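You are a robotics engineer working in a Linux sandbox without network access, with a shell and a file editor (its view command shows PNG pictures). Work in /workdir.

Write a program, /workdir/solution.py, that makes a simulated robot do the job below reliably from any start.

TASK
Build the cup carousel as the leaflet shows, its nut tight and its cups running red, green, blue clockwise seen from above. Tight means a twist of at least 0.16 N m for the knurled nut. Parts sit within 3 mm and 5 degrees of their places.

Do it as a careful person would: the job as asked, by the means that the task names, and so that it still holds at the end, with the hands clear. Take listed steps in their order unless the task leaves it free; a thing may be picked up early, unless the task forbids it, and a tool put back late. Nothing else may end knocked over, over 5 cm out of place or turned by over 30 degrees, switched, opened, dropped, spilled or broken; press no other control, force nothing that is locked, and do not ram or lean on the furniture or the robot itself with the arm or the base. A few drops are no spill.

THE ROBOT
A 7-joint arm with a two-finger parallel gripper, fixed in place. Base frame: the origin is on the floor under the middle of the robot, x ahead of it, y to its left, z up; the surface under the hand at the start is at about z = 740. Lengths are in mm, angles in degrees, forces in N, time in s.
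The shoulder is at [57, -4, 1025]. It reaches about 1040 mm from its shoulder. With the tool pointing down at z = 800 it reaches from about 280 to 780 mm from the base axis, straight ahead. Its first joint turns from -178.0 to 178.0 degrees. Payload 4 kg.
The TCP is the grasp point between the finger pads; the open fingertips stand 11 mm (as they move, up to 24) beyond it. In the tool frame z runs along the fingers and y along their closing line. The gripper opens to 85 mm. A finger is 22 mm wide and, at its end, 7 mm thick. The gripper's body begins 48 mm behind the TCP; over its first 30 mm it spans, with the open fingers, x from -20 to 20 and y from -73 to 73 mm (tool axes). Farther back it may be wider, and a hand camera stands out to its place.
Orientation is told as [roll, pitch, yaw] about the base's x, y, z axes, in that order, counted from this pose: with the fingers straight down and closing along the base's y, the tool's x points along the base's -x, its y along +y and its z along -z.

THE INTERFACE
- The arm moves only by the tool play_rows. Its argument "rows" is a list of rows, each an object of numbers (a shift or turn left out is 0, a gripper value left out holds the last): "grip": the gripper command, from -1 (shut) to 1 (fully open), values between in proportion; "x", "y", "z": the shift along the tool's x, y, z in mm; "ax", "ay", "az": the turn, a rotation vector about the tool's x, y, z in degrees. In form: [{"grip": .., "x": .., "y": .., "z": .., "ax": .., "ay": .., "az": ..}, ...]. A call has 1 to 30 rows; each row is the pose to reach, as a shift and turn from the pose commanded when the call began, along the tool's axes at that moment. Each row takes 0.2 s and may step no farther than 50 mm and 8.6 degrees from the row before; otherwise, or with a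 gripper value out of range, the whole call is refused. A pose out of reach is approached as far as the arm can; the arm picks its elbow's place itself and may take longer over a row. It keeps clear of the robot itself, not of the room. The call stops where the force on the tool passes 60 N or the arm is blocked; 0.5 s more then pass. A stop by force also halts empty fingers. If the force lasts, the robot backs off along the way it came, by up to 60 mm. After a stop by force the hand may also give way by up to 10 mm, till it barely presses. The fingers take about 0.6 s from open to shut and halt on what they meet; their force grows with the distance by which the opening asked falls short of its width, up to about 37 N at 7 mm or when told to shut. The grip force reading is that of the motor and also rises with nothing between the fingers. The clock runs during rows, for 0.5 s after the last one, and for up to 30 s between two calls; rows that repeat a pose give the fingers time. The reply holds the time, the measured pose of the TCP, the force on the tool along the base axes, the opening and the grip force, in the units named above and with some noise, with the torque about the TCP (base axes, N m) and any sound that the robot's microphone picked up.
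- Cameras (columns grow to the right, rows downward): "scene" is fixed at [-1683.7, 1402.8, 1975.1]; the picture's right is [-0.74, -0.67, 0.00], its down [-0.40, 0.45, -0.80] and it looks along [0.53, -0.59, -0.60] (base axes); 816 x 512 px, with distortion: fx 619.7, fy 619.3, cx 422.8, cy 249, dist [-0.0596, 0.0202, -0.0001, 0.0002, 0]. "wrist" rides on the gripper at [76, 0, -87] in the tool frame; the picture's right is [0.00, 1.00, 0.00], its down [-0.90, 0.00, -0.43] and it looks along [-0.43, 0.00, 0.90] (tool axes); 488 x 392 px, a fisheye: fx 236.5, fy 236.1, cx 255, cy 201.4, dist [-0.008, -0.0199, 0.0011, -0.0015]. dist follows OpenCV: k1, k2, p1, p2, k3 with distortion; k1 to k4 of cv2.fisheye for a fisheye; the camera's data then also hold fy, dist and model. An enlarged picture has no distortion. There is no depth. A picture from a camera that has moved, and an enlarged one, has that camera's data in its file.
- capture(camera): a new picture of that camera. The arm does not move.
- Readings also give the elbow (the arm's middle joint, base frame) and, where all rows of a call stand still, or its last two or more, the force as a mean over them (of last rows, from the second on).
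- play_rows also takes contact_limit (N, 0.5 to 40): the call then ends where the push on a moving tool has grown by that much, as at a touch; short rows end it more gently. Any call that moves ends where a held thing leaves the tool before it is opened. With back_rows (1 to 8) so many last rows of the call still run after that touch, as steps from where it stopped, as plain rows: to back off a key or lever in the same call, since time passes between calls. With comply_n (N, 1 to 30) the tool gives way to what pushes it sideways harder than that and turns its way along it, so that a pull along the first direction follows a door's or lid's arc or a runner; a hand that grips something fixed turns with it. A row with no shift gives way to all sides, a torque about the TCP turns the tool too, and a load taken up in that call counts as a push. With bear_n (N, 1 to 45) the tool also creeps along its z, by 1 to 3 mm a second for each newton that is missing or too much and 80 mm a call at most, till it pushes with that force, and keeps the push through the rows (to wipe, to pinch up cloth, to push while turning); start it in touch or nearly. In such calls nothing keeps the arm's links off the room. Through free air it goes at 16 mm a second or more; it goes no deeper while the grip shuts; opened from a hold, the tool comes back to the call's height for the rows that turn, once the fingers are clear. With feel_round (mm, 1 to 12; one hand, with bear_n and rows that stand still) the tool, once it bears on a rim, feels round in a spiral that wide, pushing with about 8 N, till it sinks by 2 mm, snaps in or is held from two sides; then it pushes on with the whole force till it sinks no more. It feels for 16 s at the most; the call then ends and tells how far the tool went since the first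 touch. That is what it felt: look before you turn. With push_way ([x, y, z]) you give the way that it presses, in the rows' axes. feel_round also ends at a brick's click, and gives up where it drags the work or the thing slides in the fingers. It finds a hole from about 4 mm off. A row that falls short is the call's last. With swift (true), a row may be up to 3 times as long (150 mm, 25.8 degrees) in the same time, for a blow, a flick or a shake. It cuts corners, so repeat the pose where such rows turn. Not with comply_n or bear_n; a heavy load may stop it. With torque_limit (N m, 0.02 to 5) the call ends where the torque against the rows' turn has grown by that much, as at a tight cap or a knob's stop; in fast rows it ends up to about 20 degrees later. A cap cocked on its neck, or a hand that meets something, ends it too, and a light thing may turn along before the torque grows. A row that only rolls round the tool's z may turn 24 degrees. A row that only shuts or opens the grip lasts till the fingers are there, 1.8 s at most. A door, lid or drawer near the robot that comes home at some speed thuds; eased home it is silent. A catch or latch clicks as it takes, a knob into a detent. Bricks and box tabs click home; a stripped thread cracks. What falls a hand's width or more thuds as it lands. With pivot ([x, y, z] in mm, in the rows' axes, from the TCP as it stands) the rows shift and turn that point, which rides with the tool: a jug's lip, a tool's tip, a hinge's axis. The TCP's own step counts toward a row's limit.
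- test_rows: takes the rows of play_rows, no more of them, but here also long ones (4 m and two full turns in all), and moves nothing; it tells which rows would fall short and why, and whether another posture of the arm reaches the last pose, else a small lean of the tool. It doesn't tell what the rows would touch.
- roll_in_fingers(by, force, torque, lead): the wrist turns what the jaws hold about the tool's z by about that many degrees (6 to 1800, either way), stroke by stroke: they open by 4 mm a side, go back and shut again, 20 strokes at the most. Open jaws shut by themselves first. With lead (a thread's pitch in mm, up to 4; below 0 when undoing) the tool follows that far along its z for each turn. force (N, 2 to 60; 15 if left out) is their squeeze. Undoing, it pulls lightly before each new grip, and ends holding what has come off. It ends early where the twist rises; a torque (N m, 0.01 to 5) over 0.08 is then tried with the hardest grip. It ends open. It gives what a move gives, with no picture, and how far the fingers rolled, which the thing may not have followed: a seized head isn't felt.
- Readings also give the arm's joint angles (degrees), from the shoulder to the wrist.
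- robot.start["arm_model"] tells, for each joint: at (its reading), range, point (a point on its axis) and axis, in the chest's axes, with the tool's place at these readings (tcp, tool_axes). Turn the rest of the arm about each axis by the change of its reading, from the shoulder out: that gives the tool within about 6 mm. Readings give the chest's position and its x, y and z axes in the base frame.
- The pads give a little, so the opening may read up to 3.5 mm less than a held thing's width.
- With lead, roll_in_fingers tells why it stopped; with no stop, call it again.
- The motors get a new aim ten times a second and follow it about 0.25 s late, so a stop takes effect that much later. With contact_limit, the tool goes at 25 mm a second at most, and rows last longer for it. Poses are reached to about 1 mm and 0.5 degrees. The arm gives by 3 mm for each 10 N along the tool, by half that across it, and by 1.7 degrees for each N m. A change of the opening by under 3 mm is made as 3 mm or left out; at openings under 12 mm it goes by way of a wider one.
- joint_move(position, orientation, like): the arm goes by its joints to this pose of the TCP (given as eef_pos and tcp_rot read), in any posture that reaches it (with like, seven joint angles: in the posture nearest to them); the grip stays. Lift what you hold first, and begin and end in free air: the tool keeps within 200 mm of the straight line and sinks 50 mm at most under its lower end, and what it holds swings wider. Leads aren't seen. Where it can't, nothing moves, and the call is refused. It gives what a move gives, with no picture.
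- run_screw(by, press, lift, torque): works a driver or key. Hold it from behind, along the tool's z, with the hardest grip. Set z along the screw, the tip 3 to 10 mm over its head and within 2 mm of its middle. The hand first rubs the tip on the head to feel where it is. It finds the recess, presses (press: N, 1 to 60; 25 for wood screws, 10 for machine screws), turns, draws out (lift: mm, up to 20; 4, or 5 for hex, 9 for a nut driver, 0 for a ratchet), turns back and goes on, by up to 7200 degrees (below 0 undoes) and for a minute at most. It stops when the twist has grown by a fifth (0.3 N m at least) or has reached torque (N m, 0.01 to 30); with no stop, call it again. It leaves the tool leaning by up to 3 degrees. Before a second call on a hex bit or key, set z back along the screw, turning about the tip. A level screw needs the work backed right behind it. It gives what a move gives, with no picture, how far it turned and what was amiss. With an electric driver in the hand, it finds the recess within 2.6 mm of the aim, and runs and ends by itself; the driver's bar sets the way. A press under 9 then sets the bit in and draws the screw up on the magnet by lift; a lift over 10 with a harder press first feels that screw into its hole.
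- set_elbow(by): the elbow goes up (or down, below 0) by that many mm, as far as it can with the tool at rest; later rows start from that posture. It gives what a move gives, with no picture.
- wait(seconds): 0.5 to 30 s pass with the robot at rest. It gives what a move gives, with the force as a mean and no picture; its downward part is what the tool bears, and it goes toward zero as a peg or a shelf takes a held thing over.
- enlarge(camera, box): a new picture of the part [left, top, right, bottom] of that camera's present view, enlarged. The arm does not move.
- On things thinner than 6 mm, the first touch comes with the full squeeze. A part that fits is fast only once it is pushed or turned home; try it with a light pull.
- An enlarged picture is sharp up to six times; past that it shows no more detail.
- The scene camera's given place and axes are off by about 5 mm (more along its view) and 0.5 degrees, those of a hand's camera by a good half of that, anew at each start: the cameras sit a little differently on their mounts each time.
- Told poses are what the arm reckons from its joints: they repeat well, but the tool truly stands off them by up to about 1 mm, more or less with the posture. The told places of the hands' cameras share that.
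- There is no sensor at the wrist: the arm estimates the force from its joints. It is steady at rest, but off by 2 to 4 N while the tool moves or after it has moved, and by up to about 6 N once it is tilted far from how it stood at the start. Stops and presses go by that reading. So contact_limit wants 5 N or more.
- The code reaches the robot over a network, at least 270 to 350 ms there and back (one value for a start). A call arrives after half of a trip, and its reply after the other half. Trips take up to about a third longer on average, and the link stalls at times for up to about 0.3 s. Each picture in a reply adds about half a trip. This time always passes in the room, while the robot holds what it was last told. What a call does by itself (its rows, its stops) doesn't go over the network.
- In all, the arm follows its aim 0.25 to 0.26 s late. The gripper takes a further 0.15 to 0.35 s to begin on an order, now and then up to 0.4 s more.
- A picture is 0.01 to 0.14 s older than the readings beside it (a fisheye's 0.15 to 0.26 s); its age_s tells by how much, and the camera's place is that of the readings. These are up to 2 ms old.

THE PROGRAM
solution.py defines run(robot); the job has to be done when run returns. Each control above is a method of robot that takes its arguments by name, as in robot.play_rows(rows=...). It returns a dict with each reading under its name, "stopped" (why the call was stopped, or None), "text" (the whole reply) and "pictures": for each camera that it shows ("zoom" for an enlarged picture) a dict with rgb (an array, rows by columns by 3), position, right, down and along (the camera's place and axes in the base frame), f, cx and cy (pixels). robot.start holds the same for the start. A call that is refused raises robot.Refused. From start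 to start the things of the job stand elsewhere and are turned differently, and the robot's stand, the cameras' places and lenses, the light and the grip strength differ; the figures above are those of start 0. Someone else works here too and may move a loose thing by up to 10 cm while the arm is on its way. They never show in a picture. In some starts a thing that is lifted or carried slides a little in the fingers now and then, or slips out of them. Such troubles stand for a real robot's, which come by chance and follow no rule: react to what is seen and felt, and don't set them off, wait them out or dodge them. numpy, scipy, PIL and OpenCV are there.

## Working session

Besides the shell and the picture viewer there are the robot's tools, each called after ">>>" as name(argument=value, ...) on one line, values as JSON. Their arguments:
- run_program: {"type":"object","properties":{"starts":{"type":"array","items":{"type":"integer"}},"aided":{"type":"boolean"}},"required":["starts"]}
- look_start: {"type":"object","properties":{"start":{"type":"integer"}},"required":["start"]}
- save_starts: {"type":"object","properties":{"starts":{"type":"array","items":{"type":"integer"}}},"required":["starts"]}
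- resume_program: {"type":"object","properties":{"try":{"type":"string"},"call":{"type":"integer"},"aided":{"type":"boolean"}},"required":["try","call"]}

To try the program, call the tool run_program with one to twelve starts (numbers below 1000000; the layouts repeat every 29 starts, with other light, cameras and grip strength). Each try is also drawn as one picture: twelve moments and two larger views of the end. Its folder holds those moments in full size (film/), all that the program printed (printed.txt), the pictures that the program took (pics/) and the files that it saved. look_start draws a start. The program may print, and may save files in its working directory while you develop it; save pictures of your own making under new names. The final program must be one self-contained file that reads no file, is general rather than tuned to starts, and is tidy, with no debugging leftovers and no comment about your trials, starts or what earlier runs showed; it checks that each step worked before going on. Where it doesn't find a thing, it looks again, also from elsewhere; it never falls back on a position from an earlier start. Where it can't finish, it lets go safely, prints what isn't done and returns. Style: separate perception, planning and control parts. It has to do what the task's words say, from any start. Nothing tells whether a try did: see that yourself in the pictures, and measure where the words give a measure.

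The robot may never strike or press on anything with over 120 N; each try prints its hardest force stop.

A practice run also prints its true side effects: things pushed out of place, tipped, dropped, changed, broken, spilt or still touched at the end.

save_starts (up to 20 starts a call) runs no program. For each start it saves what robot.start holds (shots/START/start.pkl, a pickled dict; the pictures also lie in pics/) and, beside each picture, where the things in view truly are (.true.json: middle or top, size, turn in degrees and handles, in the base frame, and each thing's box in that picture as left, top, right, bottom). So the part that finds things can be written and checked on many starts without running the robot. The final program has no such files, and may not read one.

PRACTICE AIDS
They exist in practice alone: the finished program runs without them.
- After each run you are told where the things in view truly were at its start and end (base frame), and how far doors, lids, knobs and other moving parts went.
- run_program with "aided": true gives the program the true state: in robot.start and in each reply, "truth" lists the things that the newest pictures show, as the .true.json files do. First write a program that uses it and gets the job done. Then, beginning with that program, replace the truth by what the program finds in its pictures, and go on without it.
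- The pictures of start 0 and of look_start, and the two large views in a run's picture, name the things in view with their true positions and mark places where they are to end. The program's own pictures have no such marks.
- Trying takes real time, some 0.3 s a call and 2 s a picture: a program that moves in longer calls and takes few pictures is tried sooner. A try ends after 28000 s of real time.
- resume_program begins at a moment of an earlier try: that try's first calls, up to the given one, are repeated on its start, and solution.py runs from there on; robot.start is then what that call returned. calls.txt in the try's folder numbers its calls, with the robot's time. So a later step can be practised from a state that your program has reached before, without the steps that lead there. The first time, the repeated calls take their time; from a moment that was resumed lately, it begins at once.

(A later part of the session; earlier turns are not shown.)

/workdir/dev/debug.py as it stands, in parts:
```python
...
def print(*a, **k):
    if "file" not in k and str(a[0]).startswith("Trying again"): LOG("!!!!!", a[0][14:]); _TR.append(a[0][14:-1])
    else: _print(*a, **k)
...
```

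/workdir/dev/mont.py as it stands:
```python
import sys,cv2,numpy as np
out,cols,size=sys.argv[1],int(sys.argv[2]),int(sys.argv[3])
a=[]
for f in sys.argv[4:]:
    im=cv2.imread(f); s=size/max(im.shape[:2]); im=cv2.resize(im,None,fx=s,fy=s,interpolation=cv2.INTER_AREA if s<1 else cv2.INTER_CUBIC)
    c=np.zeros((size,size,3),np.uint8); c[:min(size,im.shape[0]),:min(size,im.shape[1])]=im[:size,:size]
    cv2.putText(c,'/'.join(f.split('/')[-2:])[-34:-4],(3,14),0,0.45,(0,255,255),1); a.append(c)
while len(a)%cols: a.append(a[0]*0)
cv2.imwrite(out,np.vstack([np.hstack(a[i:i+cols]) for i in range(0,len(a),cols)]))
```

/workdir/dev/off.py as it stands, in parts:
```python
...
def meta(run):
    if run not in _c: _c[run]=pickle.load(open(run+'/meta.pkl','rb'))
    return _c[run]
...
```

```bash
cd /workdir && sed -n '614,662p' runs/017_start3/log.txt | grep -v '^    fit' | cut -c1-330; echo; sed -n '716,737p;975,1002p' runs/017_start3/log.txt | cut -c1-330
```

```text
#393 INJECTED drop of nut row 14 of 17 [590.6, 356.9, 847.3]
#394 854.6 play {'rows': {'grip': -1.0}} [590.6, 356.8, 847.4] F [0.1, -1.4, 0.3] g 0.0 19.4 j [25, 57, -22, 54, 19, 72, 110]  move<carry<carry<put_nut_on_stud<mount_nut
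!!!!! a part slipped out of the fingers.
#395 856.2 play {'rows': 4} [590.7, 357.8, 863.2] F [-0.9, -0.3, 0.3] g 0.0 20.4 j [25, 56, -22, 53, 19, 74, 110]  after_slip<recover
#396 857.7 play {'rows': {'grip': -0.3058823529411765}} [590.7, 357.6, 862.8] F [-1.0, -0.2, 0.3] g 30.0 0.0 j [25, 56, -22, 53, 19, 74, 110]  set_gap<release<after_slip<recover
#397 859.8 play {'rows': 6} [590.0, 356.9, 907.4] F [0.4, 0.1, 0.0] g 30.0 0.1 j [26, 54, -22, 49, 18, 80, 111]  move<release<after_slip<recover
#398 861.2 play {'rows': 3} [590.0, 357.0, 907.6] F [0.7, 0.1, 0.1] g 30.0 0.0 j [26, 54, -22, 49, 18, 80, 111]  move<rise<recover
===== turntable lost nut [None, None, None] [590.61, 357.29, 740.0]
#399 866.3 play {'rows': 21} [590.5, 357.9, 923.9] F [1.2, 0.3, 0.2] g 30.0 0.1 j [33, 52, -3, 48, 2, 80, 19]  move<travel<hover<circle<find
#400 871.4 play {'rows': 21} [590.8, 358.1, 940.1] F [-0.1, 0.3, 0.8] g 30.0 0.0 j [40, 52, 17, 46, -13, 84, -74]  move<travel<hover<circle<find
#401 873.2 play {'rows': {'grip': 1.0}} [590.8, 358.1, 940.0] F [0.1, 0.1, 0.9] g 85.0 0.0 j [40, 52, 17, 46, -13, 84, -74]  set_gap<hover<circle<find<retrieve
#402 PIC [128, 22, 380, 265] look<circle<find<retrieve
#403 878.0 play {'rows': 17} [590.8, 358.0, 939.8] F [0.4, -0.9, 0.4] g 85.0 0.1 j [34, 51, 0, 46, -1, 83, 0]  move<travel<hover<circle<find
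#404 PIC [128, 22, 381, 265] look<circle<find<retrieve
#405 882.7 play {'rows': 17} [590.3, 357.7, 940.4] F [0.8, -0.8, 0.9] g 85.0 0.0 j [29, 52, -15, 46, 12, 83, 74]  move<travel<hover<circle<find
#406 PIC [127, 22, 379, 265] look<circle<find<retrieve
    locate_fallen ('nut', [591.0, 358.0, 740.0], '[562.62, 319.21, 802.36] lean 90.0')
    plan_grip ('nut', [112.1, 17.4, 60.0])
#407 889.6 play {'rows': 19} [556.2, 365.8, 869.9] F [0.3, 0.4, 0.2] g 85.0 0.1 j [54, 82, 19, 8, 23, 116, 4]  move<travel<take<retrieve
    TEXT ['out of reach, approached as far as the arm can: row 17 (row 17: joint 6 at its end (1 is at the shoulder); short by 7.0 mm and 0.0 degrees)'] [0.2, -0.08, 0.15]
!!!!! the arm did not get to its place.
#408 891.0 play {'rows': 3} [548.1, 355.5, 880.0] F [1.0, 2.2, 0.7] g 85.0 0.2 j [56, 75, 18, 23, 22, 109, 1]  move<rise<recover
#409 895.2 play {'rows': 18} [518.3, 315.4, 1083.5] F [0.2, 1.0, -0.1] g 85.0 0.0 j [65, 61, 61, 27, -3, 118, 24]  move<rise<untangle<recover
    TEXT ['out of reach, approached as far as the arm can: row 15 (row 15: joint 6 at its end (1 is at the shoulder); short by 9.0 mm and 1.0 degrees)'] [0.12, -0.12, 0.2]
!!!!! the arm did not get to its place.
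#410 896.6 play {'rows': 3} [518.5, 315.3, 1083.2] F [0.1, 1.1, -0.1] g 85.0 0.1 j [65, 61, 61, 27, -3, 118, 24]  move<rise<recover
#411 897.8 play {'rows': 3} [517.3, 314.4, 1092.7] F [0.4, 1.2, -1.0] g 85.0 0.1 j [65, 60, 61, 27, -2, 117, 25]  move<rise<untangle<recover
    TEXT ['out of reach, approached as far as the arm can: row 2 (row 2: joint 6 at its end (1 is at the shoulder); short by 7.0 mm and 1.0 degrees)'] [-0.07, -0.16, 0.25]
!!!!! the arm did not get to its place.
#412 899.3 play {'rows': 3} [517.3, 314.4, 1092.7] F [0.5, 1.1, -1.2] g 85.0 0.0 j [65, 60, 61, 27, -2, 117, 25]  move<rise<recover
#413 900.8 play {'rows': 3} [517.0, 315.3, 1101.3] F [-0.5, 0.4, 0.4] g 85.0 0.0 j [66, 60, 64, 27, -4, 117, 26]  move<rise<untangle<recover
#414 905.7 join {} [381.5, 221.1, 1100.5] F [3.6, -0.5, 1.4] g 85.0 0.2 j [37, -10, 2, 113, 0, 47, 0]  untangle<recover<_run_code
===== turntable lost nut [None, None, None] [590.61, 357.29, 740.0]

#440 PIC [212, 139, 299, 224] look<pick<put_nut_on_stud<mount_nut
    fit r14 n3 [538.95, 235.9, 740.0] lean 0.0 d=[-0.24, -0.95, 0.0] q=0.87
#441 973.5 play {'rows': 3} [538.5, 236.3, 818.2] F [0.8, -1.1, 0.6] g 85.0 0.0 j [20, 44, -10, 85, 9, 51, 53]  move<travel<take<pick<put_nut_on_stud
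#442 975.6 play {'rows': {'grip': 0.0235294117647058}} [538.4, 236.3, 818.1] F [0.9, -1.0, 0.7] g 43.7 0.0 j [20, 44, -10, 86, 9, 51, 53]  set_gap<take<pick<put_nut_on_stud<mount_nut
#443 977.2 play {'rows': 4} [538.8, 236.6, 793.6] F [0.1, 0.1, 2.0] g 43.7 0.0 j [21, 47, -9, 86, 9, 48, 53]  move<take<pick<put_nut_on_stud<mount_nut
#444 PIC [207, 173, 303, 265] look<look_again<take<pick<put_nut_on_stud<mount_nut
    fit r14 n3 [538.94, 235.95, 740.0] lean 0.0 d=[-0.38, -0.66, 0.0] q=0.95
#445 979.2 play {'rows': 3} [538.8, 236.6, 793.8] F [0.1, 0.3, 1.9] g 43.7 0.1 j [21, 47, -9, 86, 9, 48, 53]  move<take<pick<put_nut_on_stud<mount_nut
#446 981.4 play {'rows': 7, 'contact_limit': 7} [539.1, 235.8, 767.1] F [0.9, -0.9, 2.6] g 43.7 0.0 j [21, 49, -9, 87, 10, 44, 53]  lower<take<pick<put_nut_on_stud<mount_nut
#447 983.6 play {'rows': {'grip': -1.0}} [539.2, 235.8, 767.3] F [0.7, -0.6, 2.5] g 29.2 24.8 j [21, 49, -9, 87, 10, 44, 53]  set_gap<grasp<take<pick<put_nut_on_stud<mount_nut
    plan_carry [[539, 236, 24], [548, 256, 49], [556, 276, 53], [565, 297, 53], [574, 317, 73], [582, 337, 77], [591, 357, 80]]
#448 985.3 play {'rows': 4} [539.1, 235.6, 791.2] F [0.4, -0.8, 0.8] g 29.2 24.9 j [20, 47, -10, 86, 9, 47, 53]  move<carry<carry<put_nut_on_stud<mount_nut
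#449 989.1 play {'rows': 15} [590.8, 357.9, 846.8] F [0.7, -0.8, 0.7] g 29.2 24.7 j [24, 58, -26, 54, 23, 72, 108]  move<carry<carry<put_nut_on_stud<mount_nut
#450 PIC [200, 190, 309, 291] look<check_grip<put_nut_on_stud<mount_nut
    fit r14 n3 [590.95, 357.79, 818.79] lean 0.5 d=[0.07, 0.06, -0.6] q=0.91
    locate_held ('nut', 'SLID [-0.0, 0.1, 0.6] turn [0.0, 0.5, -0.0]')
#451 PIC [128, 68, 381, 302] look<check_target<put_nut_on_stud<mount_nut
    fit r84 n4 [591.5, 357.39, 777.0] lean 0.0 d=[0.55, 0.05, 0.0] q=0.91
#452 991.7 play {'rows': 3} [591.2, 357.3, 841.0] F [-0.2, -0.6, 1.6] g 29.2 24.7 j [24, 58, -26, 55, 24, 71, 108]  move<settle<set_onto<put_nut_on_stud<mount_nut
#453 994.1 play {'rows': 8, 'contact_limit': 6} [591.3, 357.4, 833.1] F [0.9, -0.7, 2.6] g 29.2 24.7 j [24, 59, -26, 56, 24, 70, 107]  lower<set_onto<put_nut_on_stud<mount_nut
!!!!! the nut did not meet the stud.
    plan_parking [591.49, 227.34, 740.0]
#590 PIC [129, 68, 381, 301] look<check_target<put_nut_on_stud<mount_nut
    fit r84 n4 [591.56, 357.27, 777.0] lean 0.0 d=[0.57, -0.07, 0.0] q=0.91
#591 1248.7 play {'rows': 3} [590.8, 357.2, 841.8] F [1.2, -1.7, 1.1] g 28.5 24.9 j [22, 58, -29, 55, 26, 71, 106]  move<settle<set_onto<put_nut_on_stud<mount_nut
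#592 1251.1 play {'rows': 8, 'contact_limit': 6} [590.8, 357.5, 834.1] F [0.5, -1.6, 2.1] g 28.5 24.5 j [23, 59, -29, 56, 26, 70, 106]  lower<set_onto<put_nut_on_stud<mount_nut
#593 1258.3 play {'rows': 12, 'bear_n': 5} [591.8, 356.4, 830.2] F [0.8, -1.5, 5.8] g 28.5 25.4 j [43, 57, 22, 57, -20, 69, -109]  turn_pressing<mount_nut
#594 1318.5 roll {'by': 1800, 'force': 15, 'torque': 0.3, 'lead': 1.25} [590.7, 356.2, 830.3] F [0.1, -1.1, 0.3] g 42.9 0.1 j [47, 58, 33, 58, -29, 71, -165]  screw<mount_nut
    TEXT ['fingers rolled: 780.0', 'strokes: 5'] [0.19, -0.21, 0.15]
#595 1390.7 roll {'by': 1800, 'force': 15, 'torque': 0.3, 'lead': 1.25} [591.0, 357.0, 829.2] F [0.6, -0.6, 0.6] g 44.1 0.2 j [47, 58, 33, 59, -29, 70, -165]  screw<mount_nut
    TEXT ['fingers rolled: 900.0', 'strokes: 6'] [0.14, -0.12, 0.16]
#596 1463.2 roll {'by': 1800, 'force': 15, 'torque': 0.3, 'lead': 1.25} [591.0, 356.5, 829.5] F [0.6, -0.8, 0.6] g 44.1 0.0 j [47, 58, 33, 58, -29, 71, -165]  screw<mount_nut
    TEXT ['fingers rolled: 900.0', 'strokes: 6'] [0.06, -0.02, 0.2]
#597 1536.0 roll {'by': 1800, 'force': 15, 'torque': 0.3, 'lead': 1.25} [591.2, 356.4, 827.7] F [1.3, -0.4, 1.1] g 44.1 0.0 j [47, 59, 33, 57, -29, 72, -166]  screw<mount_nut
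    TEXT ['fingers rolled: 900.0', 'strokes: 6'] [-0.07, 0.11, 0.12]
#598 1537.5 play {'rows': {'grip': -0.02352941176470591}} [591.2, 356.4, 827.9] F [1.4, -0.3, 0.8] g 41.0 0.0 j [47, 59, 33, 57, -29, 72, -166]  set_gap<release<mount_nut
#599 1539.5 play {'rows': 6} [591.0, 356.1, 873.0] F [0.4, -1.4, 0.7] g 41.0 0.1 j [47, 56, 34, 54, -28, 77, -167]  move<release<mount_nut
!!!!! the nut did not come tight on its seat.
#600 1541.0 play {'rows': 3} [590.7, 356.2, 878.1] F [0.2, -1.0, 0.2] g 41.0 0.0 j [47, 56, 34, 53, -28, 78, -167]  move<rise<recover
===== turntable lost nut [None, None, None] [590.99, 357.34, 740.0]
#601 1544.1 play {'rows': 26} [590.2, 356.4, 885.0] F [0.0, -0.2, 1.1] g 41.0 0.1 j [58, 79, 106, 54, -90, 109, -175]  move<travel<hover<circle<find
    TEXT ['out of reach, approached as far as the arm can: row 8 (row 8: joint 7 at its end (1 is at the shoulder); short by 2.0 mm and 6.0 degrees)'] [0.01, -0.1, 0.07]
#602 1545.5 play {'rows': 26} [588.7, 357.5, 884.3] F [0.6, -0.9, 0.9] g 41.0 0.1 j [58, 79, 106, 54, -90, 109, -175]  move<travel<hover<circle<find
    TEXT ['out of reach, approached as far as the arm can: row 3 (row 3: joint 7 at its end (1 is at the shoulder); short by 3.0 mm and 5.0 degrees)'] [0.08, 0.06, 0.11]
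!!!!! the arm did not get to its place.
#603 1547.0 play {'rows': 3} [588.8, 357.5, 884.3] F [0.6, -0.9, 0.7] g 41.0 0.1 j [58, 79, 106, 54, -90, 109, -175]  move<rise<recover
#604 1548.6 play {'rows': 17} [584.0, 356.4, 911.0] F [1.0, -1.3, 0.5] g 41.0 0.0 j [59, 75, 101, 53, -84, 108, -175]  move<rise<untangle<recover
    TEXT ['out of reach, approached as far as the arm can: row 4 (row 4: joint 7 at its end (1 is at the shoulder); short by 7.0 mm and 1.0 degrees)'] [0.33, 0.21, 0.09]
!!!!! the arm did not get to its place.
#605 1550.0 play {'rows': 3} [584.1, 356.2, 910.7] F [1.0, -1.4, 0.5] g 41.0 0.1 j [58, 75, 102, 53, -84, 108, -175]  move<rise<recover
```

```bash
cd /workdir && sed -n '605,697p' runs/017_start12/log.txt | grep -v '^    fit' | cut -c1-300; echo ------; sed -n '616,692p' runs/017_start14/log.txt | grep -v '^    fit'| cut -c1-300
```

```text
#384 INJECTED drop of red cup row 19 of 28 [556.5, 562.4, 864.2]
#385 994.4 play {'rows': {'grip': -0.17647058823529416}} [556.7, 563.5, 864.0] F [0.4, -0.1, -1.0] g 34.8 0.1 j [48, 60, -1, 43, 0, 62, 1]  move<carry<carry<mount_cup
#386 995.5 play {'rows': {'grip': -0.17647058823529416}} [556.8, 563.5, 864.2] F [0.4, -0.1, -1.0] g 34.8 0.0 j [48, 60, -1, 43, 0, 62, 1]  move<carry<carry<mount_cup
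!!!!! a part slipped out of the fingers.
#387 997.1 play {'rows': 4} [556.8, 563.5, 879.5] F [-1.1, 0.7, -1.8] g 34.8 0.0 j [48, 60, -1, 41, 0, 64, 1]  after_slip<recover
#388 998.4 play {'rows': {'grip': -0.05882352941176472}} [556.8, 563.5, 879.1] F [-1.1, 0.7, -1.9] g 39.5 0.0 j [48, 60, -1, 41, 0, 64, 1]  set_gap<release<after_slip<recover
#389 1000.5 play {'rows': 6} [553.8, 559.2, 924.0] F [-0.9, 1.1, -1.0] g 39.5 0.0 j [48, 57, -1, 38, 0, 70, 1]  move<release<after_slip<recover
#390 1002.0 play {'rows': 3} [553.8, 559.1, 923.7] F [-0.8, 1.1, -1.0] g 39.5 0.1 j [48, 57, -1, 38, 0, 70, 1]  move<rise<recover
===== turntable lost red cup [None, None, None] [524.6, 522.69, 740.0]
#391 1006.4 play {'rows': 17} [513.3, 514.4, 940.3] F [-1.2, 0.7, -0.4] g 39.5 0.1 j [50, 62, 10, 23, -9, 96, -78]  move<travel<hover<circle<find
#392 1008.2 play {'rows': {'grip': 1.0}} [513.3, 514.5, 940.3] F [-1.1, 0.7, -0.5] g 84.8 0.1 j [50, 62, 10, 23, -9, 96, -78]  set_gap<hover<circle<find<retrieve
#393 PIC [93, 16, 339, 259] look<circle<find<retrieve
#394 1013.1 play {'rows': 17} [521.9, 524.8, 933.5] F [-1.5, 0.9, -1.4] g 84.8 0.0 j [48, 48, -2, 55, 2, 62, -1]  move<travel<hover<circle<find
#395 PIC [130, 35, 380, 281] look<circle<find<retrieve
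#396 1018.0 play {'rows': 17} [512.5, 513.9, 940.0] F [-0.4, -1.1, -1.2] g 84.8 0.0 j [46, 62, -14, 24, 13, 94, 77]  move<travel<hover<circle<find
#397 PIC [171, 16, 416, 259] look<circle<find<retrieve
    locate_fallen ('red cup', [557.0, 564.0, 740.0], '[579.93, 589.78, 808.15] lean 104.2')
    plan_grip ('red cup', [120.6, -86.4, 60.0])
#398 1026.3 play {'rows': 26} [492.0, 510.7, 914.2] F [0.3, 0.3, -1.0] g 84.8 0.0 j [36, 68, -12, 21, -16, 99, -38]  move<travel<take<retrieve
#399 1032.5 play {'rows': 26} [503.8, 533.2, 869.6] F [-0.8, 2.2, 0.4] g 84.8 0.1 j [44, 52, -31, 99, -64, -53, -89]  move<travel<take<retrieve
#400 1034.0 play {'rows': {'grip': 0.2705882352941176}} [503.8, 533.3, 869.8] F [-0.8, 2.3, 0.2] g 53.6 0.1 j [44, 52, -31, 99, -64, -53, -89]  set_gap<take<retrieve
#401 1035.7 play {'rows': 4} [504.2, 533.8, 844.9] F [-2.6, 0.8, -0.8] g 53.6 0.0 j [45, 55, -30, 99, -61, -54, -92]  move<take<retrieve
#402 1037.4 play {'rows': 3} [504.3, 533.8, 845.0] F [-2.6, 0.8, -0.9] g 53.6 0.0 j [45, 55, -30, 99, -61, -54, -92]  move<take<retrieve
#403 1041.6 play {'rows': 16, 'contact_limit': 7} [550.0, 555.7, 815.0] F [-2.0, 1.6, 1.4] g 54.9 0.1 j [43, 61, -28, 90, -59, -50, -89] stopped in row 16: the force on the tool changed by as much as was ask lower<take<retrieve
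#404 1043.1 play {'rows': 3, 'contact_limit': 7} [551.2, 555.9, 813.4] F [-3.2, 1.0, 7.3] g 55.6 2.4 j [44, 61, -28, 90, -58, -50, -89]  lower<take<retrieve
!!!!! the fingers met something on the way down to the red cup.
#405 1045.4 play {'rows': 7} [551.6, 555.4, 885.5] F [0.4, 1.5, -1.5] g 53.6 0.0 j [43, 53, -30, 90, -69, -47, -79]  move<rise<recover
!!!!! the arm did not get to its place.
#406 1047.0 play {'rows': 3} [551.6, 555.1, 890.2] F [-0.7, 2.5, -1.8] g 53.6 0.1 j [43, 53, -30, 90, -69, -47, -78]  move<rise<recover
#407 1051.2 play {'rows': 17} [551.6, 555.4, 1110.7] F [-1.3, 1.2, -1.5] g 53.6 0.1 j [38, 37, -40, 74, -101, -53, -39]  move<rise<untangle<recover
#408 1057.3 join {} [318.9, 291.7, 1100.4] F [-0.1, 2.8, -0.8] g 53.6 0.1 j [46, -10, -1, 113, -1, 47, 1]  untangle<recover<_run_code
===== turntable lost red cup [None, None, None] [524.6, 522.69, 740.0]
#409 1061.7 play {'rows': 18} [512.8, 513.7, 938.3] F [-0.3, -0.9, -0.5] g 53.6 0.0 j [49, 63, 1, 22, -1, 96, -80]  move<travel<hover<circle<find
#410 1063.3 play {'rows': {'grip': 1.0}} [512.7, 513.8, 938.4] F [-0.4, -0.7, -0.6] g 85.3 0.1 j [49, 63, 1, 22, -1, 96, -80]  set_gap<hover<circle<find<retrieve
#411 PIC [74, 13, 312, 255] look<circle<find<retrieve
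#412 1068.1 play {'rows': 17} [545.8, 551.3, 931.9] F [-1.1, -1.1, -1.1] g 85.3 0.1 j [45, 55, -10, 42, 9, 69, -4]  move<travel<hover<circle<find
#413 PIC [128, 34, 380, 282] look<circle<find<retrieve
#414 1073.0 play {'rows': 17} [513.0, 514.2, 939.7] F [-0.8, 0.6, -1.3] g 85.3 0.1 j [45, 63, -20, 22, 18, 96, 76]  move<travel<hover<circle<find
#415 PIC [196, 15, 432, 256] look<circle<find<retrieve
    locate_fallen ('red cup', [580.0, 590.0, 740.0], '[594.46, 576.96, 808.09] lean 101.4')
    plan_grip ('red cup', [118.1, -87.8, 60.0])
#416 1081.6 play {'rows': 26} [496.9, 545.3, 870.7] F [-1.5, 2.2, 0.0] g 85.3 0.1 j [74, 55, 3, 83, 80, 51, 104]  move<travel<take<retrieve
#417 1083.3 play {'rows': {'grip': 0.2705882352941176}} [497.1, 545.5, 869.8] F [-1.5, 2.1, -0.1] g 54.3 0.1 j [74, 55, 3, 83, 80, 51, 103]  set_gap<take<retrieve
#418 1085.0 play {'rows': 4} [496.5, 545.7, 845.5] F [-1.6, 1.5, 1.4] g 54.3 0.1 j [74, 58, 4, 83, 82, 50, 100]  move<take<retrieve
#419 1086.5 play {'rows': 3} [496.7, 545.6, 845.9] F [-1.6, 1.5, 1.4] g 54.3 0.0 j [74, 58, 4, 83, 82, 50, 100]  move<take<retrieve
#420 1090.7 play {'rows': 18, 'contact_limit': 7} [550.7, 550.0, 818.1] F [-1.6, 2.5, 3.1] g 54.9 0.1 j [70, 63, 5, 77, 84, 47, 101] stopped in row 17: the force on the tool changed by as much as was ask lower<take<retrieve
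#421 1092.2 play {'rows': 4, 'contact_limit': 7} [551.5, 550.5, 817.7] F [-2.8, 1.8, 2.5] g 55.1 0.0 j [70, 63, 5, 77, 85, 46, 101] stopped in row 3: the force on the tool changed by as much as was aske lower<take<retrieve
!!!!! the fingers met something on the way down to the red cup.
#422 1094.5 play {'rows': 7} [552.2, 551.3, 891.4] F [-1.6, 2.4, -0.7] g 54.3 0.1 j [68, 56, 3, 77, 80, 48, 110]  move<rise<recover
===== turntable lost red cup [None, None, None] [524.6, 522.69, 740.0]
#423 1099.8 play {'rows': 28} [442.6, 395.8, 912.2] F [-0.5, 0.1, 0.6] g 54.3 0.0 j [57, 68, 15, 25, 5, 118, 81]  move<travel<hover<circle<find
    TEXT ['out of reach, approached as far as the arm can: row 20 (row 20: joint 6 at its end (1 is at the shoulder); short by 3.0 mm and 4.0 degrees)'] [0.01, -0.2, 0.03]
#424 1101.7 play {'rows': 28} [441.4, 402.7, 913.7] F [-0.7, -0.3, 0.8] g 54.3 0.2 j [55, 67, 11, 25, 4, 117, 73]  move<travel<hover<circle<find
    TEXT ['out of reach, approached as far as the arm can: row 5 (row 5: joint 6 at its end (1 is at the shoulder); short by 5.0 mm and 5.0 degrees)'] [0.19, -0.12, 0.2]
!!!!! the arm did not get to its place.
#425 1103.2 play {'rows': 3} [441.4, 402.8, 913.7] F [-0.7, -0.2, 0.9] g 54.3 0.1 j [55, 67, 11, 24, 4, 117, 73]  move<rise<recover
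#426 1105.1 play {'rows': 16} [434.1, 393.6, 947.2] F [0.1, -1.6, -1.2] g 54.3 0.0 j [58, 63, 22, 29, -4, 117, 77]  move<rise<untangle<recover
    TEXT ['out of reach, approached as far as the arm can: row 5 (row 5: joint 6 at its end (1 is at the shoulder); short by 16.0 mm and 0.0 degrees)'] [0.11, 0.03, 0.01]
!!!!! the arm did not get to its place.
#427 1106.6 play {'rows': 3} [434.2, 393.5, 946.9] F [0.0, -1.7, -1.3] g 54.3 0.0 j [58, 63, 22, 29, -4, 118, 76]  move<rise<recover
#428 1108.0 play {'rows': 13} [430.6, 388.3, 965.8] F [-0.9, -0.1, -0.2] g 54.3 0.1 j [58, 60, 24, 31, -4, 117, 77]  move<rise<untangle<recover
------
    plan_carry [[665, 81, 8], [627, 153, 8], [594, 227, 8], [587, 306, 8], [580, 384, 53], [573, 463, 85], [565, 542, 85]]
#383 967.0 play {'rows': 3} [665.3, 81.2, 794.1] F [1.6, -1.8, 0.4] g 39.6 15.3 j [9, 47, 2, 88, -3, 31, 2]  move<carry<carry<mount_cup
#384 INJECTED drop of red cup row 15 of 21 [585.4, 330.8, 794.3]
#385 973.0 play {'rows': {'grip': -0.17647058823529416}} [585.2, 330.6, 794.1] F [1.5, -1.2, 1.0] g 39.1 14.6 j [33, 48, 0, 85, 1, 32, -4]  move<carry<carry<mount_cup
#386 978.0 play {'rows': 21} [566.8, 545.6, 848.8] F [3.6, 4.9, 6.1] g 39.6 15.0 j [46, 59, -4, 49, 4, 56, -2]  move<carry<carry<mount_cup
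!!!!! the arm did not get to its place.
    plan_parking [436.92, 565.72, 740.0]
    plan_carry [[567, 546, 68], [552, 593, 53], [535, 628, 28], [511, 612, 8], [486, 597, 8], [461, 581, 8], [437, 566, 16]]
#387 979.5 play {'rows': 3} [566.4, 544.3, 851.2] F [3.2, 3.4, 2.6] g 39.6 15.1 j [46, 59, -4, 49, 4, 57, -2]  move<carry<carry<park<recover
#388 984.0 play {'rows': 18} [436.0, 561.2, 798.7] F [2.0, -1.2, 0.4] g 39.6 14.6 j [54, 54, -5, 70, 6, 42, -4]  move<carry<carry<park<recover
!!!!! the arm did not get to its place.
    plan_parking [425.28, 560.13, 740.0]
    plan_carry [[435, 560, 18], [434, 560, 12], [432, 560, 8], [430, 560, 8], [429, 560, 8], [427, 560, 10], [425, 560, 16]]
#389 985.5 play {'rows': 3} [436.1, 561.4, 804.3] F [0.3, -1.9, 0.7] g 39.6 15.1 j [54, 53, -5, 70, 6, 43, -4]  move<carry<carry<park<recover
#390 987.0 play {'rows': 4} [425.5, 561.2, 802.7] F [0.2, -0.4, 0.7] g 39.6 14.7 j [60, 52, 2, 72, 4, 40, -19]  move<carry<carry<park<recover
#391 989.5 play {'rows': 8, 'contact_limit': 6} [427.3, 561.1, 786.4] F [3.7, -0.4, 4.8] g 39.6 14.6 j [60, 54, 2, 73, 4, 39, -19]  lower<park<recover
#392 990.9 play {'rows': {'grip': 0.22352941176470598}} [426.1, 559.6, 783.2] F [0.8, -1.1, 1.9] g 52.4 0.0 j [60, 54, 2, 73, 4, 39, -19]  set_gap<release<park<recover
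#393 992.9 play {'rows': 6} [422.2, 556.3, 827.4] F [0.8, -1.2, 1.8] g 52.4 0.2 j [60, 50, 2, 72, 4, 43, -19]  move<release<park<recover
#394 994.7 play {'rows': 5} [421.9, 556.4, 880.2] F [2.0, -1.6, 1.3] g 52.4 0.0 j [60, 46, 2, 70, 4, 50, -19]  move<rise<recover
#395 998.9 play {'rows': 17} [421.1, 557.3, 1100.0] F [0.5, -0.8, 1.7] g 52.4 0.0 j [60, 42, 3, 38, 2, 87, -16]  move<rise<untangle<recover
#396 1003.2 join {} [272.7, 327.3, 1100.5] F [1.3, -1.7, 0.9] g 52.4 0.1 j [54, -10, -2, 113, -1, 47, 2]  untangle<recover<_run_code
#397 1007.0 play {'rows': 15} [532.5, 473.8, 925.9] F [0.7, -1.3, 1.8] g 52.4 0.1 j [47, 49, 5, 54, -4, 69, 2]  move<travel<hover<inspect
#398 1008.4 play {'rows': {'grip': 1.0}} [532.4, 473.8, 925.5] F [0.8, -1.2, 1.7] g 85.2 0.0 j [47, 49, 5, 54, -4, 69, 2]  set_gap<hover<inspect
#399 PIC [149, 64, 359, 271] look<inspect
===== turntable lost None [None, None, None] [547.53, 489.33, 740.0]
    plan_grip ('red cup', [1.8, 41.9, 15.0])
#400 1011.4 play {'rows': 7} [407.9, 544.2, 885.2] F [2.3, -0.8, 1.7] g 85.2 0.0 j [64, 44, 8, 74, -1, 48, -16]  move<travel<pick<mount_cup
#401 PIC [119, 41, 390, 312] look<pick<mount_cup
    best_place ('red cup', [421.0, 559.0])
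#402 PIC [205, 139, 304, 238] look<pick<mount_cup
!!!!! the red cup is not where it was.
#403 1013.9 play {'rows': 3} [408.1, 544.0, 885.1] F [2.2, -0.7, 1.5] g 85.2 0.0 j [64, 44, 8, 74, -1, 48, -16]  move<rise<recover
===== turntable lost red cup [None, None, None] [547.53, 489.33, 740.0]
#404 1017.5 play {'rows': 14} [421.2, 557.9, 940.1] F [0.8, 0.1, 0.9] g 85.2 0.0 j [62, 56, 19, 36, -16, 89, -74]  move<travel<hover<circle<find
#405 PIC [128, 22, 381, 266] look<circle<find<retrieve
#406 1022.1 play {'rows': 17} [420.3, 558.4, 940.2] F [0.1, -0.3, -0.8] g 85.2 0.0 j [59, 56, 8, 35, -6, 89, 2]  move<travel<hover<circle<find
#407 PIC [127, 21, 380, 265] look<circle<find<retrieve
#408 1026.8 play {'rows': 17} [420.4, 558.6, 939.7] F [-0.7, -1.5, 1.3] g 85.2 0.0 j [55, 57, -6, 35, 5, 89, 78]  move<travel<hover<circle<find
#409 PIC [128, 21, 381, 266] look<circle<find<retrieve
    locate_fallen ('red cup', [421.0, 559.0, 740.0], '[406.58, 545.97, 761.5] lean 88.8')
    plan_grip ('red cup', [2269.7, 57.6, 60.0])
#410 1034.0 play {'rows': 25} [370.7, 481.2, 879.2] F [-1.1, 2.5, 0.5] g 85.2 0.1 j [51, 73, -11, 17, 0, 118, -4]  move<travel<take<retrieve
    TEXT ['out of reach, approached as far as the arm can: row 17 (row 17: joint 6 at its end (1 is at the shoulder); short by 19.0 mm and 1.0 degrees)'] [-0.13, -0.16, 0.41]
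!!!!! the arm did not get to its place.
#411 1035.4 play {'rows': 3} [365.9, 475.7, 882.0] F [-0.5, 2.7, -0.8] g 85.2 0.1 j [51, 70, -11, 23, 0, 115, -4]  move<rise<recover
#412 1037.8 play {'rows': 18} [346.7, 450.2, 973.8] F [-0.5, 0.9, -0.3] g 85.2 0.0 j [49, 60, -18, 30, 4, 117, -8]  move<rise<untangle<recover
    TEXT ['out of reach, approached as far as the arm can: row 8 (row 8: joint 6 at its end (1 is at the shoulder); short by 10.0 mm and 1.0 degrees)'] [0.0, -0.03, 0.16]
!!!!! the arm did not get to its place.
#413 1039.2 play {'rows': 3} [346.7, 450.4, 973.2] F [-0.4, 0.9, -0.6] g 85.2 0.1 j [49, 60, -18, 30, 4, 118, -8]  move<rise<recover
#414 1040.6 play {'rows': 11} [345.5, 447.3, 989.3] F [0.9, 1.6, -0.4] g 85.2 0.1 j [48, 58, -19, 32, 4, 117, -8]  move<rise<untangle<recover
```

```bash
cd /workdir && cat > /tmp/a.py <<'E'
import sys; sys.path.insert(0,'dev')
from off import *
run='runs/017_start3'
M=meta(run)['meta']
for n,m in M.items():
    if n>375:
        t=[x for x in (m['truth'] or []) if 'nut' in x['name']] if not isinstance(m['truth'],dict) else m['truth']
        if n<470 or n>585: print(n,m['who'][:50],str(t)[:260])
E
python3 /tmp/a.py; grep -h SLID runs/01[0-5]_*/log.txt | sed 's/.*locate_held//' | awk '{print}' | python3 -c "
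import sys,re
for l in sys.stdin:
    v=[float(x) for x in re.findall(r'-?\d+\.\d+',l)]
    if max(map(abs,v[:3]))>2 or max(map(abs,v[3:]))>3: print(l.strip())
"; ls runs | wc -l
```

```text
381 look<inspect [{'name': 'knurled nut', 'centre': [573.0, 213.0, 748.0], 'size': [30.0, 29.0, 16.0], 'yaw': 10.0, 'tilt': 0, 'foot_top_z': [740.0, 756.0]}]
383 look<pick<put_nut_on_stud<mount_nut [{'name': 'knurled nut', 'centre': [573.0, 213.0, 748.0], 'size': [30.0, 29.0, 16.0], 'yaw': 10.0, 'tilt': 0, 'foot_top_z': [740.0, 756.0]}]
384 look<pick<put_nut_on_stud<mount_nut [{'name': 'knurled nut', 'centre': [573.0, 213.0, 748.0], 'size': [30.0, 29.0, 16.0], 'yaw': 10.0, 'tilt': 0, 'foot_top_z': [740.0, 756.0]}]
388 look<look_again<take<pick<put_nut_on_stud<mount_nu [{'name': 'knurled nut', 'centre': [573.0, 213.0, 748.0], 'size': [30.0, 29.0, 16.0], 'yaw': 10.0, 'tilt': 0, 'foot_top_z': [740.0, 756.0]}]
402 look<circle<find<retrieve [{'name': 'knurled nut', 'centre': [566.0, 324.0, 801.0], 'size': [30.0, 29.0, 16.0], 'yaw': 144.0, 'tilt': 90, 'foot_top_z': [783.0, 820.0]}]
404 look<circle<find<retrieve [{'name': 'knurled nut', 'centre': [566.0, 324.0, 801.0], 'size': [30.0, 29.0, 16.0], 'yaw': 144.0, 'tilt': 90, 'foot_top_z': [783.0, 820.0]}]
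406 look<circle<find<retrieve [{'name': 'knurled nut', 'centre': [566.0, 324.0, 801.0], 'size': [30.0, 29.0, 16.0], 'yaw': 144.0, 'tilt': 90, 'foot_top_z': [783.0, 820.0]}]
416 look<circle<find<retrieve [{'name': 'knurled nut', 'centre': [566.0, 324.0, 801.0], 'size': [30.0, 29.0, 16.0], 'yaw': 144.0, 'tilt': 90, 'foot_top_z': [783.0, 820.0]}]
418 look<circle<find<retrieve [{'name': 'knurled nut', 'centre': [566.0, 324.0, 801.0], 'size': [30.0, 29.0, 16.0], 'yaw': 144.0, 'tilt': 90, 'foot_top_z': [783.0, 820.0]}]
420 look<circle<find<retrieve [{'name': 'knurled nut', 'centre': [566.0, 324.0, 801.0], 'size': [30.0, 29.0, 16.0], 'yaw': 144.0, 'tilt': 90, 'foot_top_z': [783.0, 820.0]}]
437 look<inspect [{'name': 'knurled nut', 'centre': [539.0, 235.0, 748.0], 'size': [30.0, 29.0, 16.0], 'yaw': -63.0, 'tilt': 180, 'foot_top_z': [740.0, 756.0]}]
439 look<pick<put_nut_on_stud<mount_nut [{'name': 'knurled nut', 'centre': [539.0, 235.0, 748.0], 'size': [30.0, 29.0, 16.0], 'yaw': -63.0, 'tilt': 180, 'foot_top_z': [740.0, 756.0]}]
440 look<pick<put_nut_on_stud<mount_nut [{'name': 'knurled nut', 'centre': [539.0, 235.0, 748.0], 'size': [30.0, 29.0, 16.0], 'yaw': -63.0, 'tilt': 180, 'foot_top_z': [740.0, 756.0]}]
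444 look<look_again<take<pick<put_nut_on_stud<mount_nu [{'name': 'knurled nut', 'centre': [539.0, 235.0, 748.0], 'size': [30.0, 29.0, 16.0], 'yaw': -63.0, 'tilt': 180, 'foot_top_z': [740.0, 756.0]}]
450 look<check_grip<put_nut_on_stud<mount_nut [{'name': 'knurled nut', 'centre': [591.0, 357.0, 827.0], 'size': [30.0, 29.0, 16.0], 'yaw': 5.0, 'tilt': 180, 'foot_top_z': [819.0, 835.0]}]
451 look<check_target<put_nut_on_stud<mount_nut [{'name': 'knurled nut', 'centre': [591.0, 357.0, 828.0], 'size': [30.0, 29.0, 16.0], 'yaw': 5.0, 'tilt': 180, 'foot_top_z': [820.0, 836.0]}]
462 look<inspect [{'name': 'knurled nut', 'centre': [592.0, 227.0, 748.0], 'size': [30.0, 29.0, 16.0], 'yaw': -65.0, 'tilt': 180, 'foot_top_z': [740.0, 756.0]}]
464 look<pick<put_nut_on_stud<mount_nut [{'name': 'knurled nut', 'centre': [592.0, 227.0, 748.0], 'size': [30.0, 29.0, 16.0], 'yaw': -65.0, 'tilt': 180, 'foot_top_z': [740.0, 756.0]}]
465 look<pick<put_nut_on_stud<mount_nut [{'name': 'knurled nut', 'centre': [592.0, 227.0, 748.0], 'size': [30.0, 29.0, 16.0], 'yaw': -65.0, 'tilt': 180, 'foot_top_z': [740.0, 756.0]}]
469 look<look_again<take<pick<put_nut_on_stud<mount_nu [{'name': 'knurled nut', 'centre': [592.0, 227.0, 748.0], 'size': [30.0, 29.0, 16.0], 'yaw': -65.0, 'tilt': 180, 'foot_top_z': [740.0, 756.0]}]
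589 look<check_grip<put_nut_on_stud<mount_nut [{'name': 'knurled nut', 'centre': [591.0, 357.0, 827.0], 'size': [30.0, 29.0, 16.0], 'yaw': 9.0, 'tilt': 180, 'foot_top_z': [819.0, 835.0]}]
590 look<check_target<put_nut_on_stud<mount_nut [{'name': 'knurled nut', 'centre': [591.0, 357.0, 827.0], 'size': [30.0, 29.0, 16.0], 'yaw': 9.0, 'tilt': 180, 'foot_top_z': [819.0, 835.0]}]
51
```

```bash
cd /workdir && python3 dev/mont.py /tmp/m.png 3 420 runs/017_start3/v384.png runs/017_start3/v388.png runs/017_start3/v416.png runs/017_start3/v440.png runs/017_start3/v444.png runs/017_start3/v450.png; ls runs/017_start3/ | grep -v '^v'; tail -30 runs/017_start3/printed.txt | cut -c1-300
```

```text
calls.txt
film
film.png
log.txt
meta.pkl
pics
printed.txt
solution.py
Stopped: the arm did not get to its place. Not done: nut, red cup, green cup, blue cup.
The hand could not be taken clear: the arm did not get to its place.
{'a part slipped out of the fingers': 8, 'the arm did not get to its place': 8, 'the nut did not meet the stud': 5, 'the nut did not come tight on its seat': 1} calls 613 pics 141 clock 1562.4 cpu 70
```

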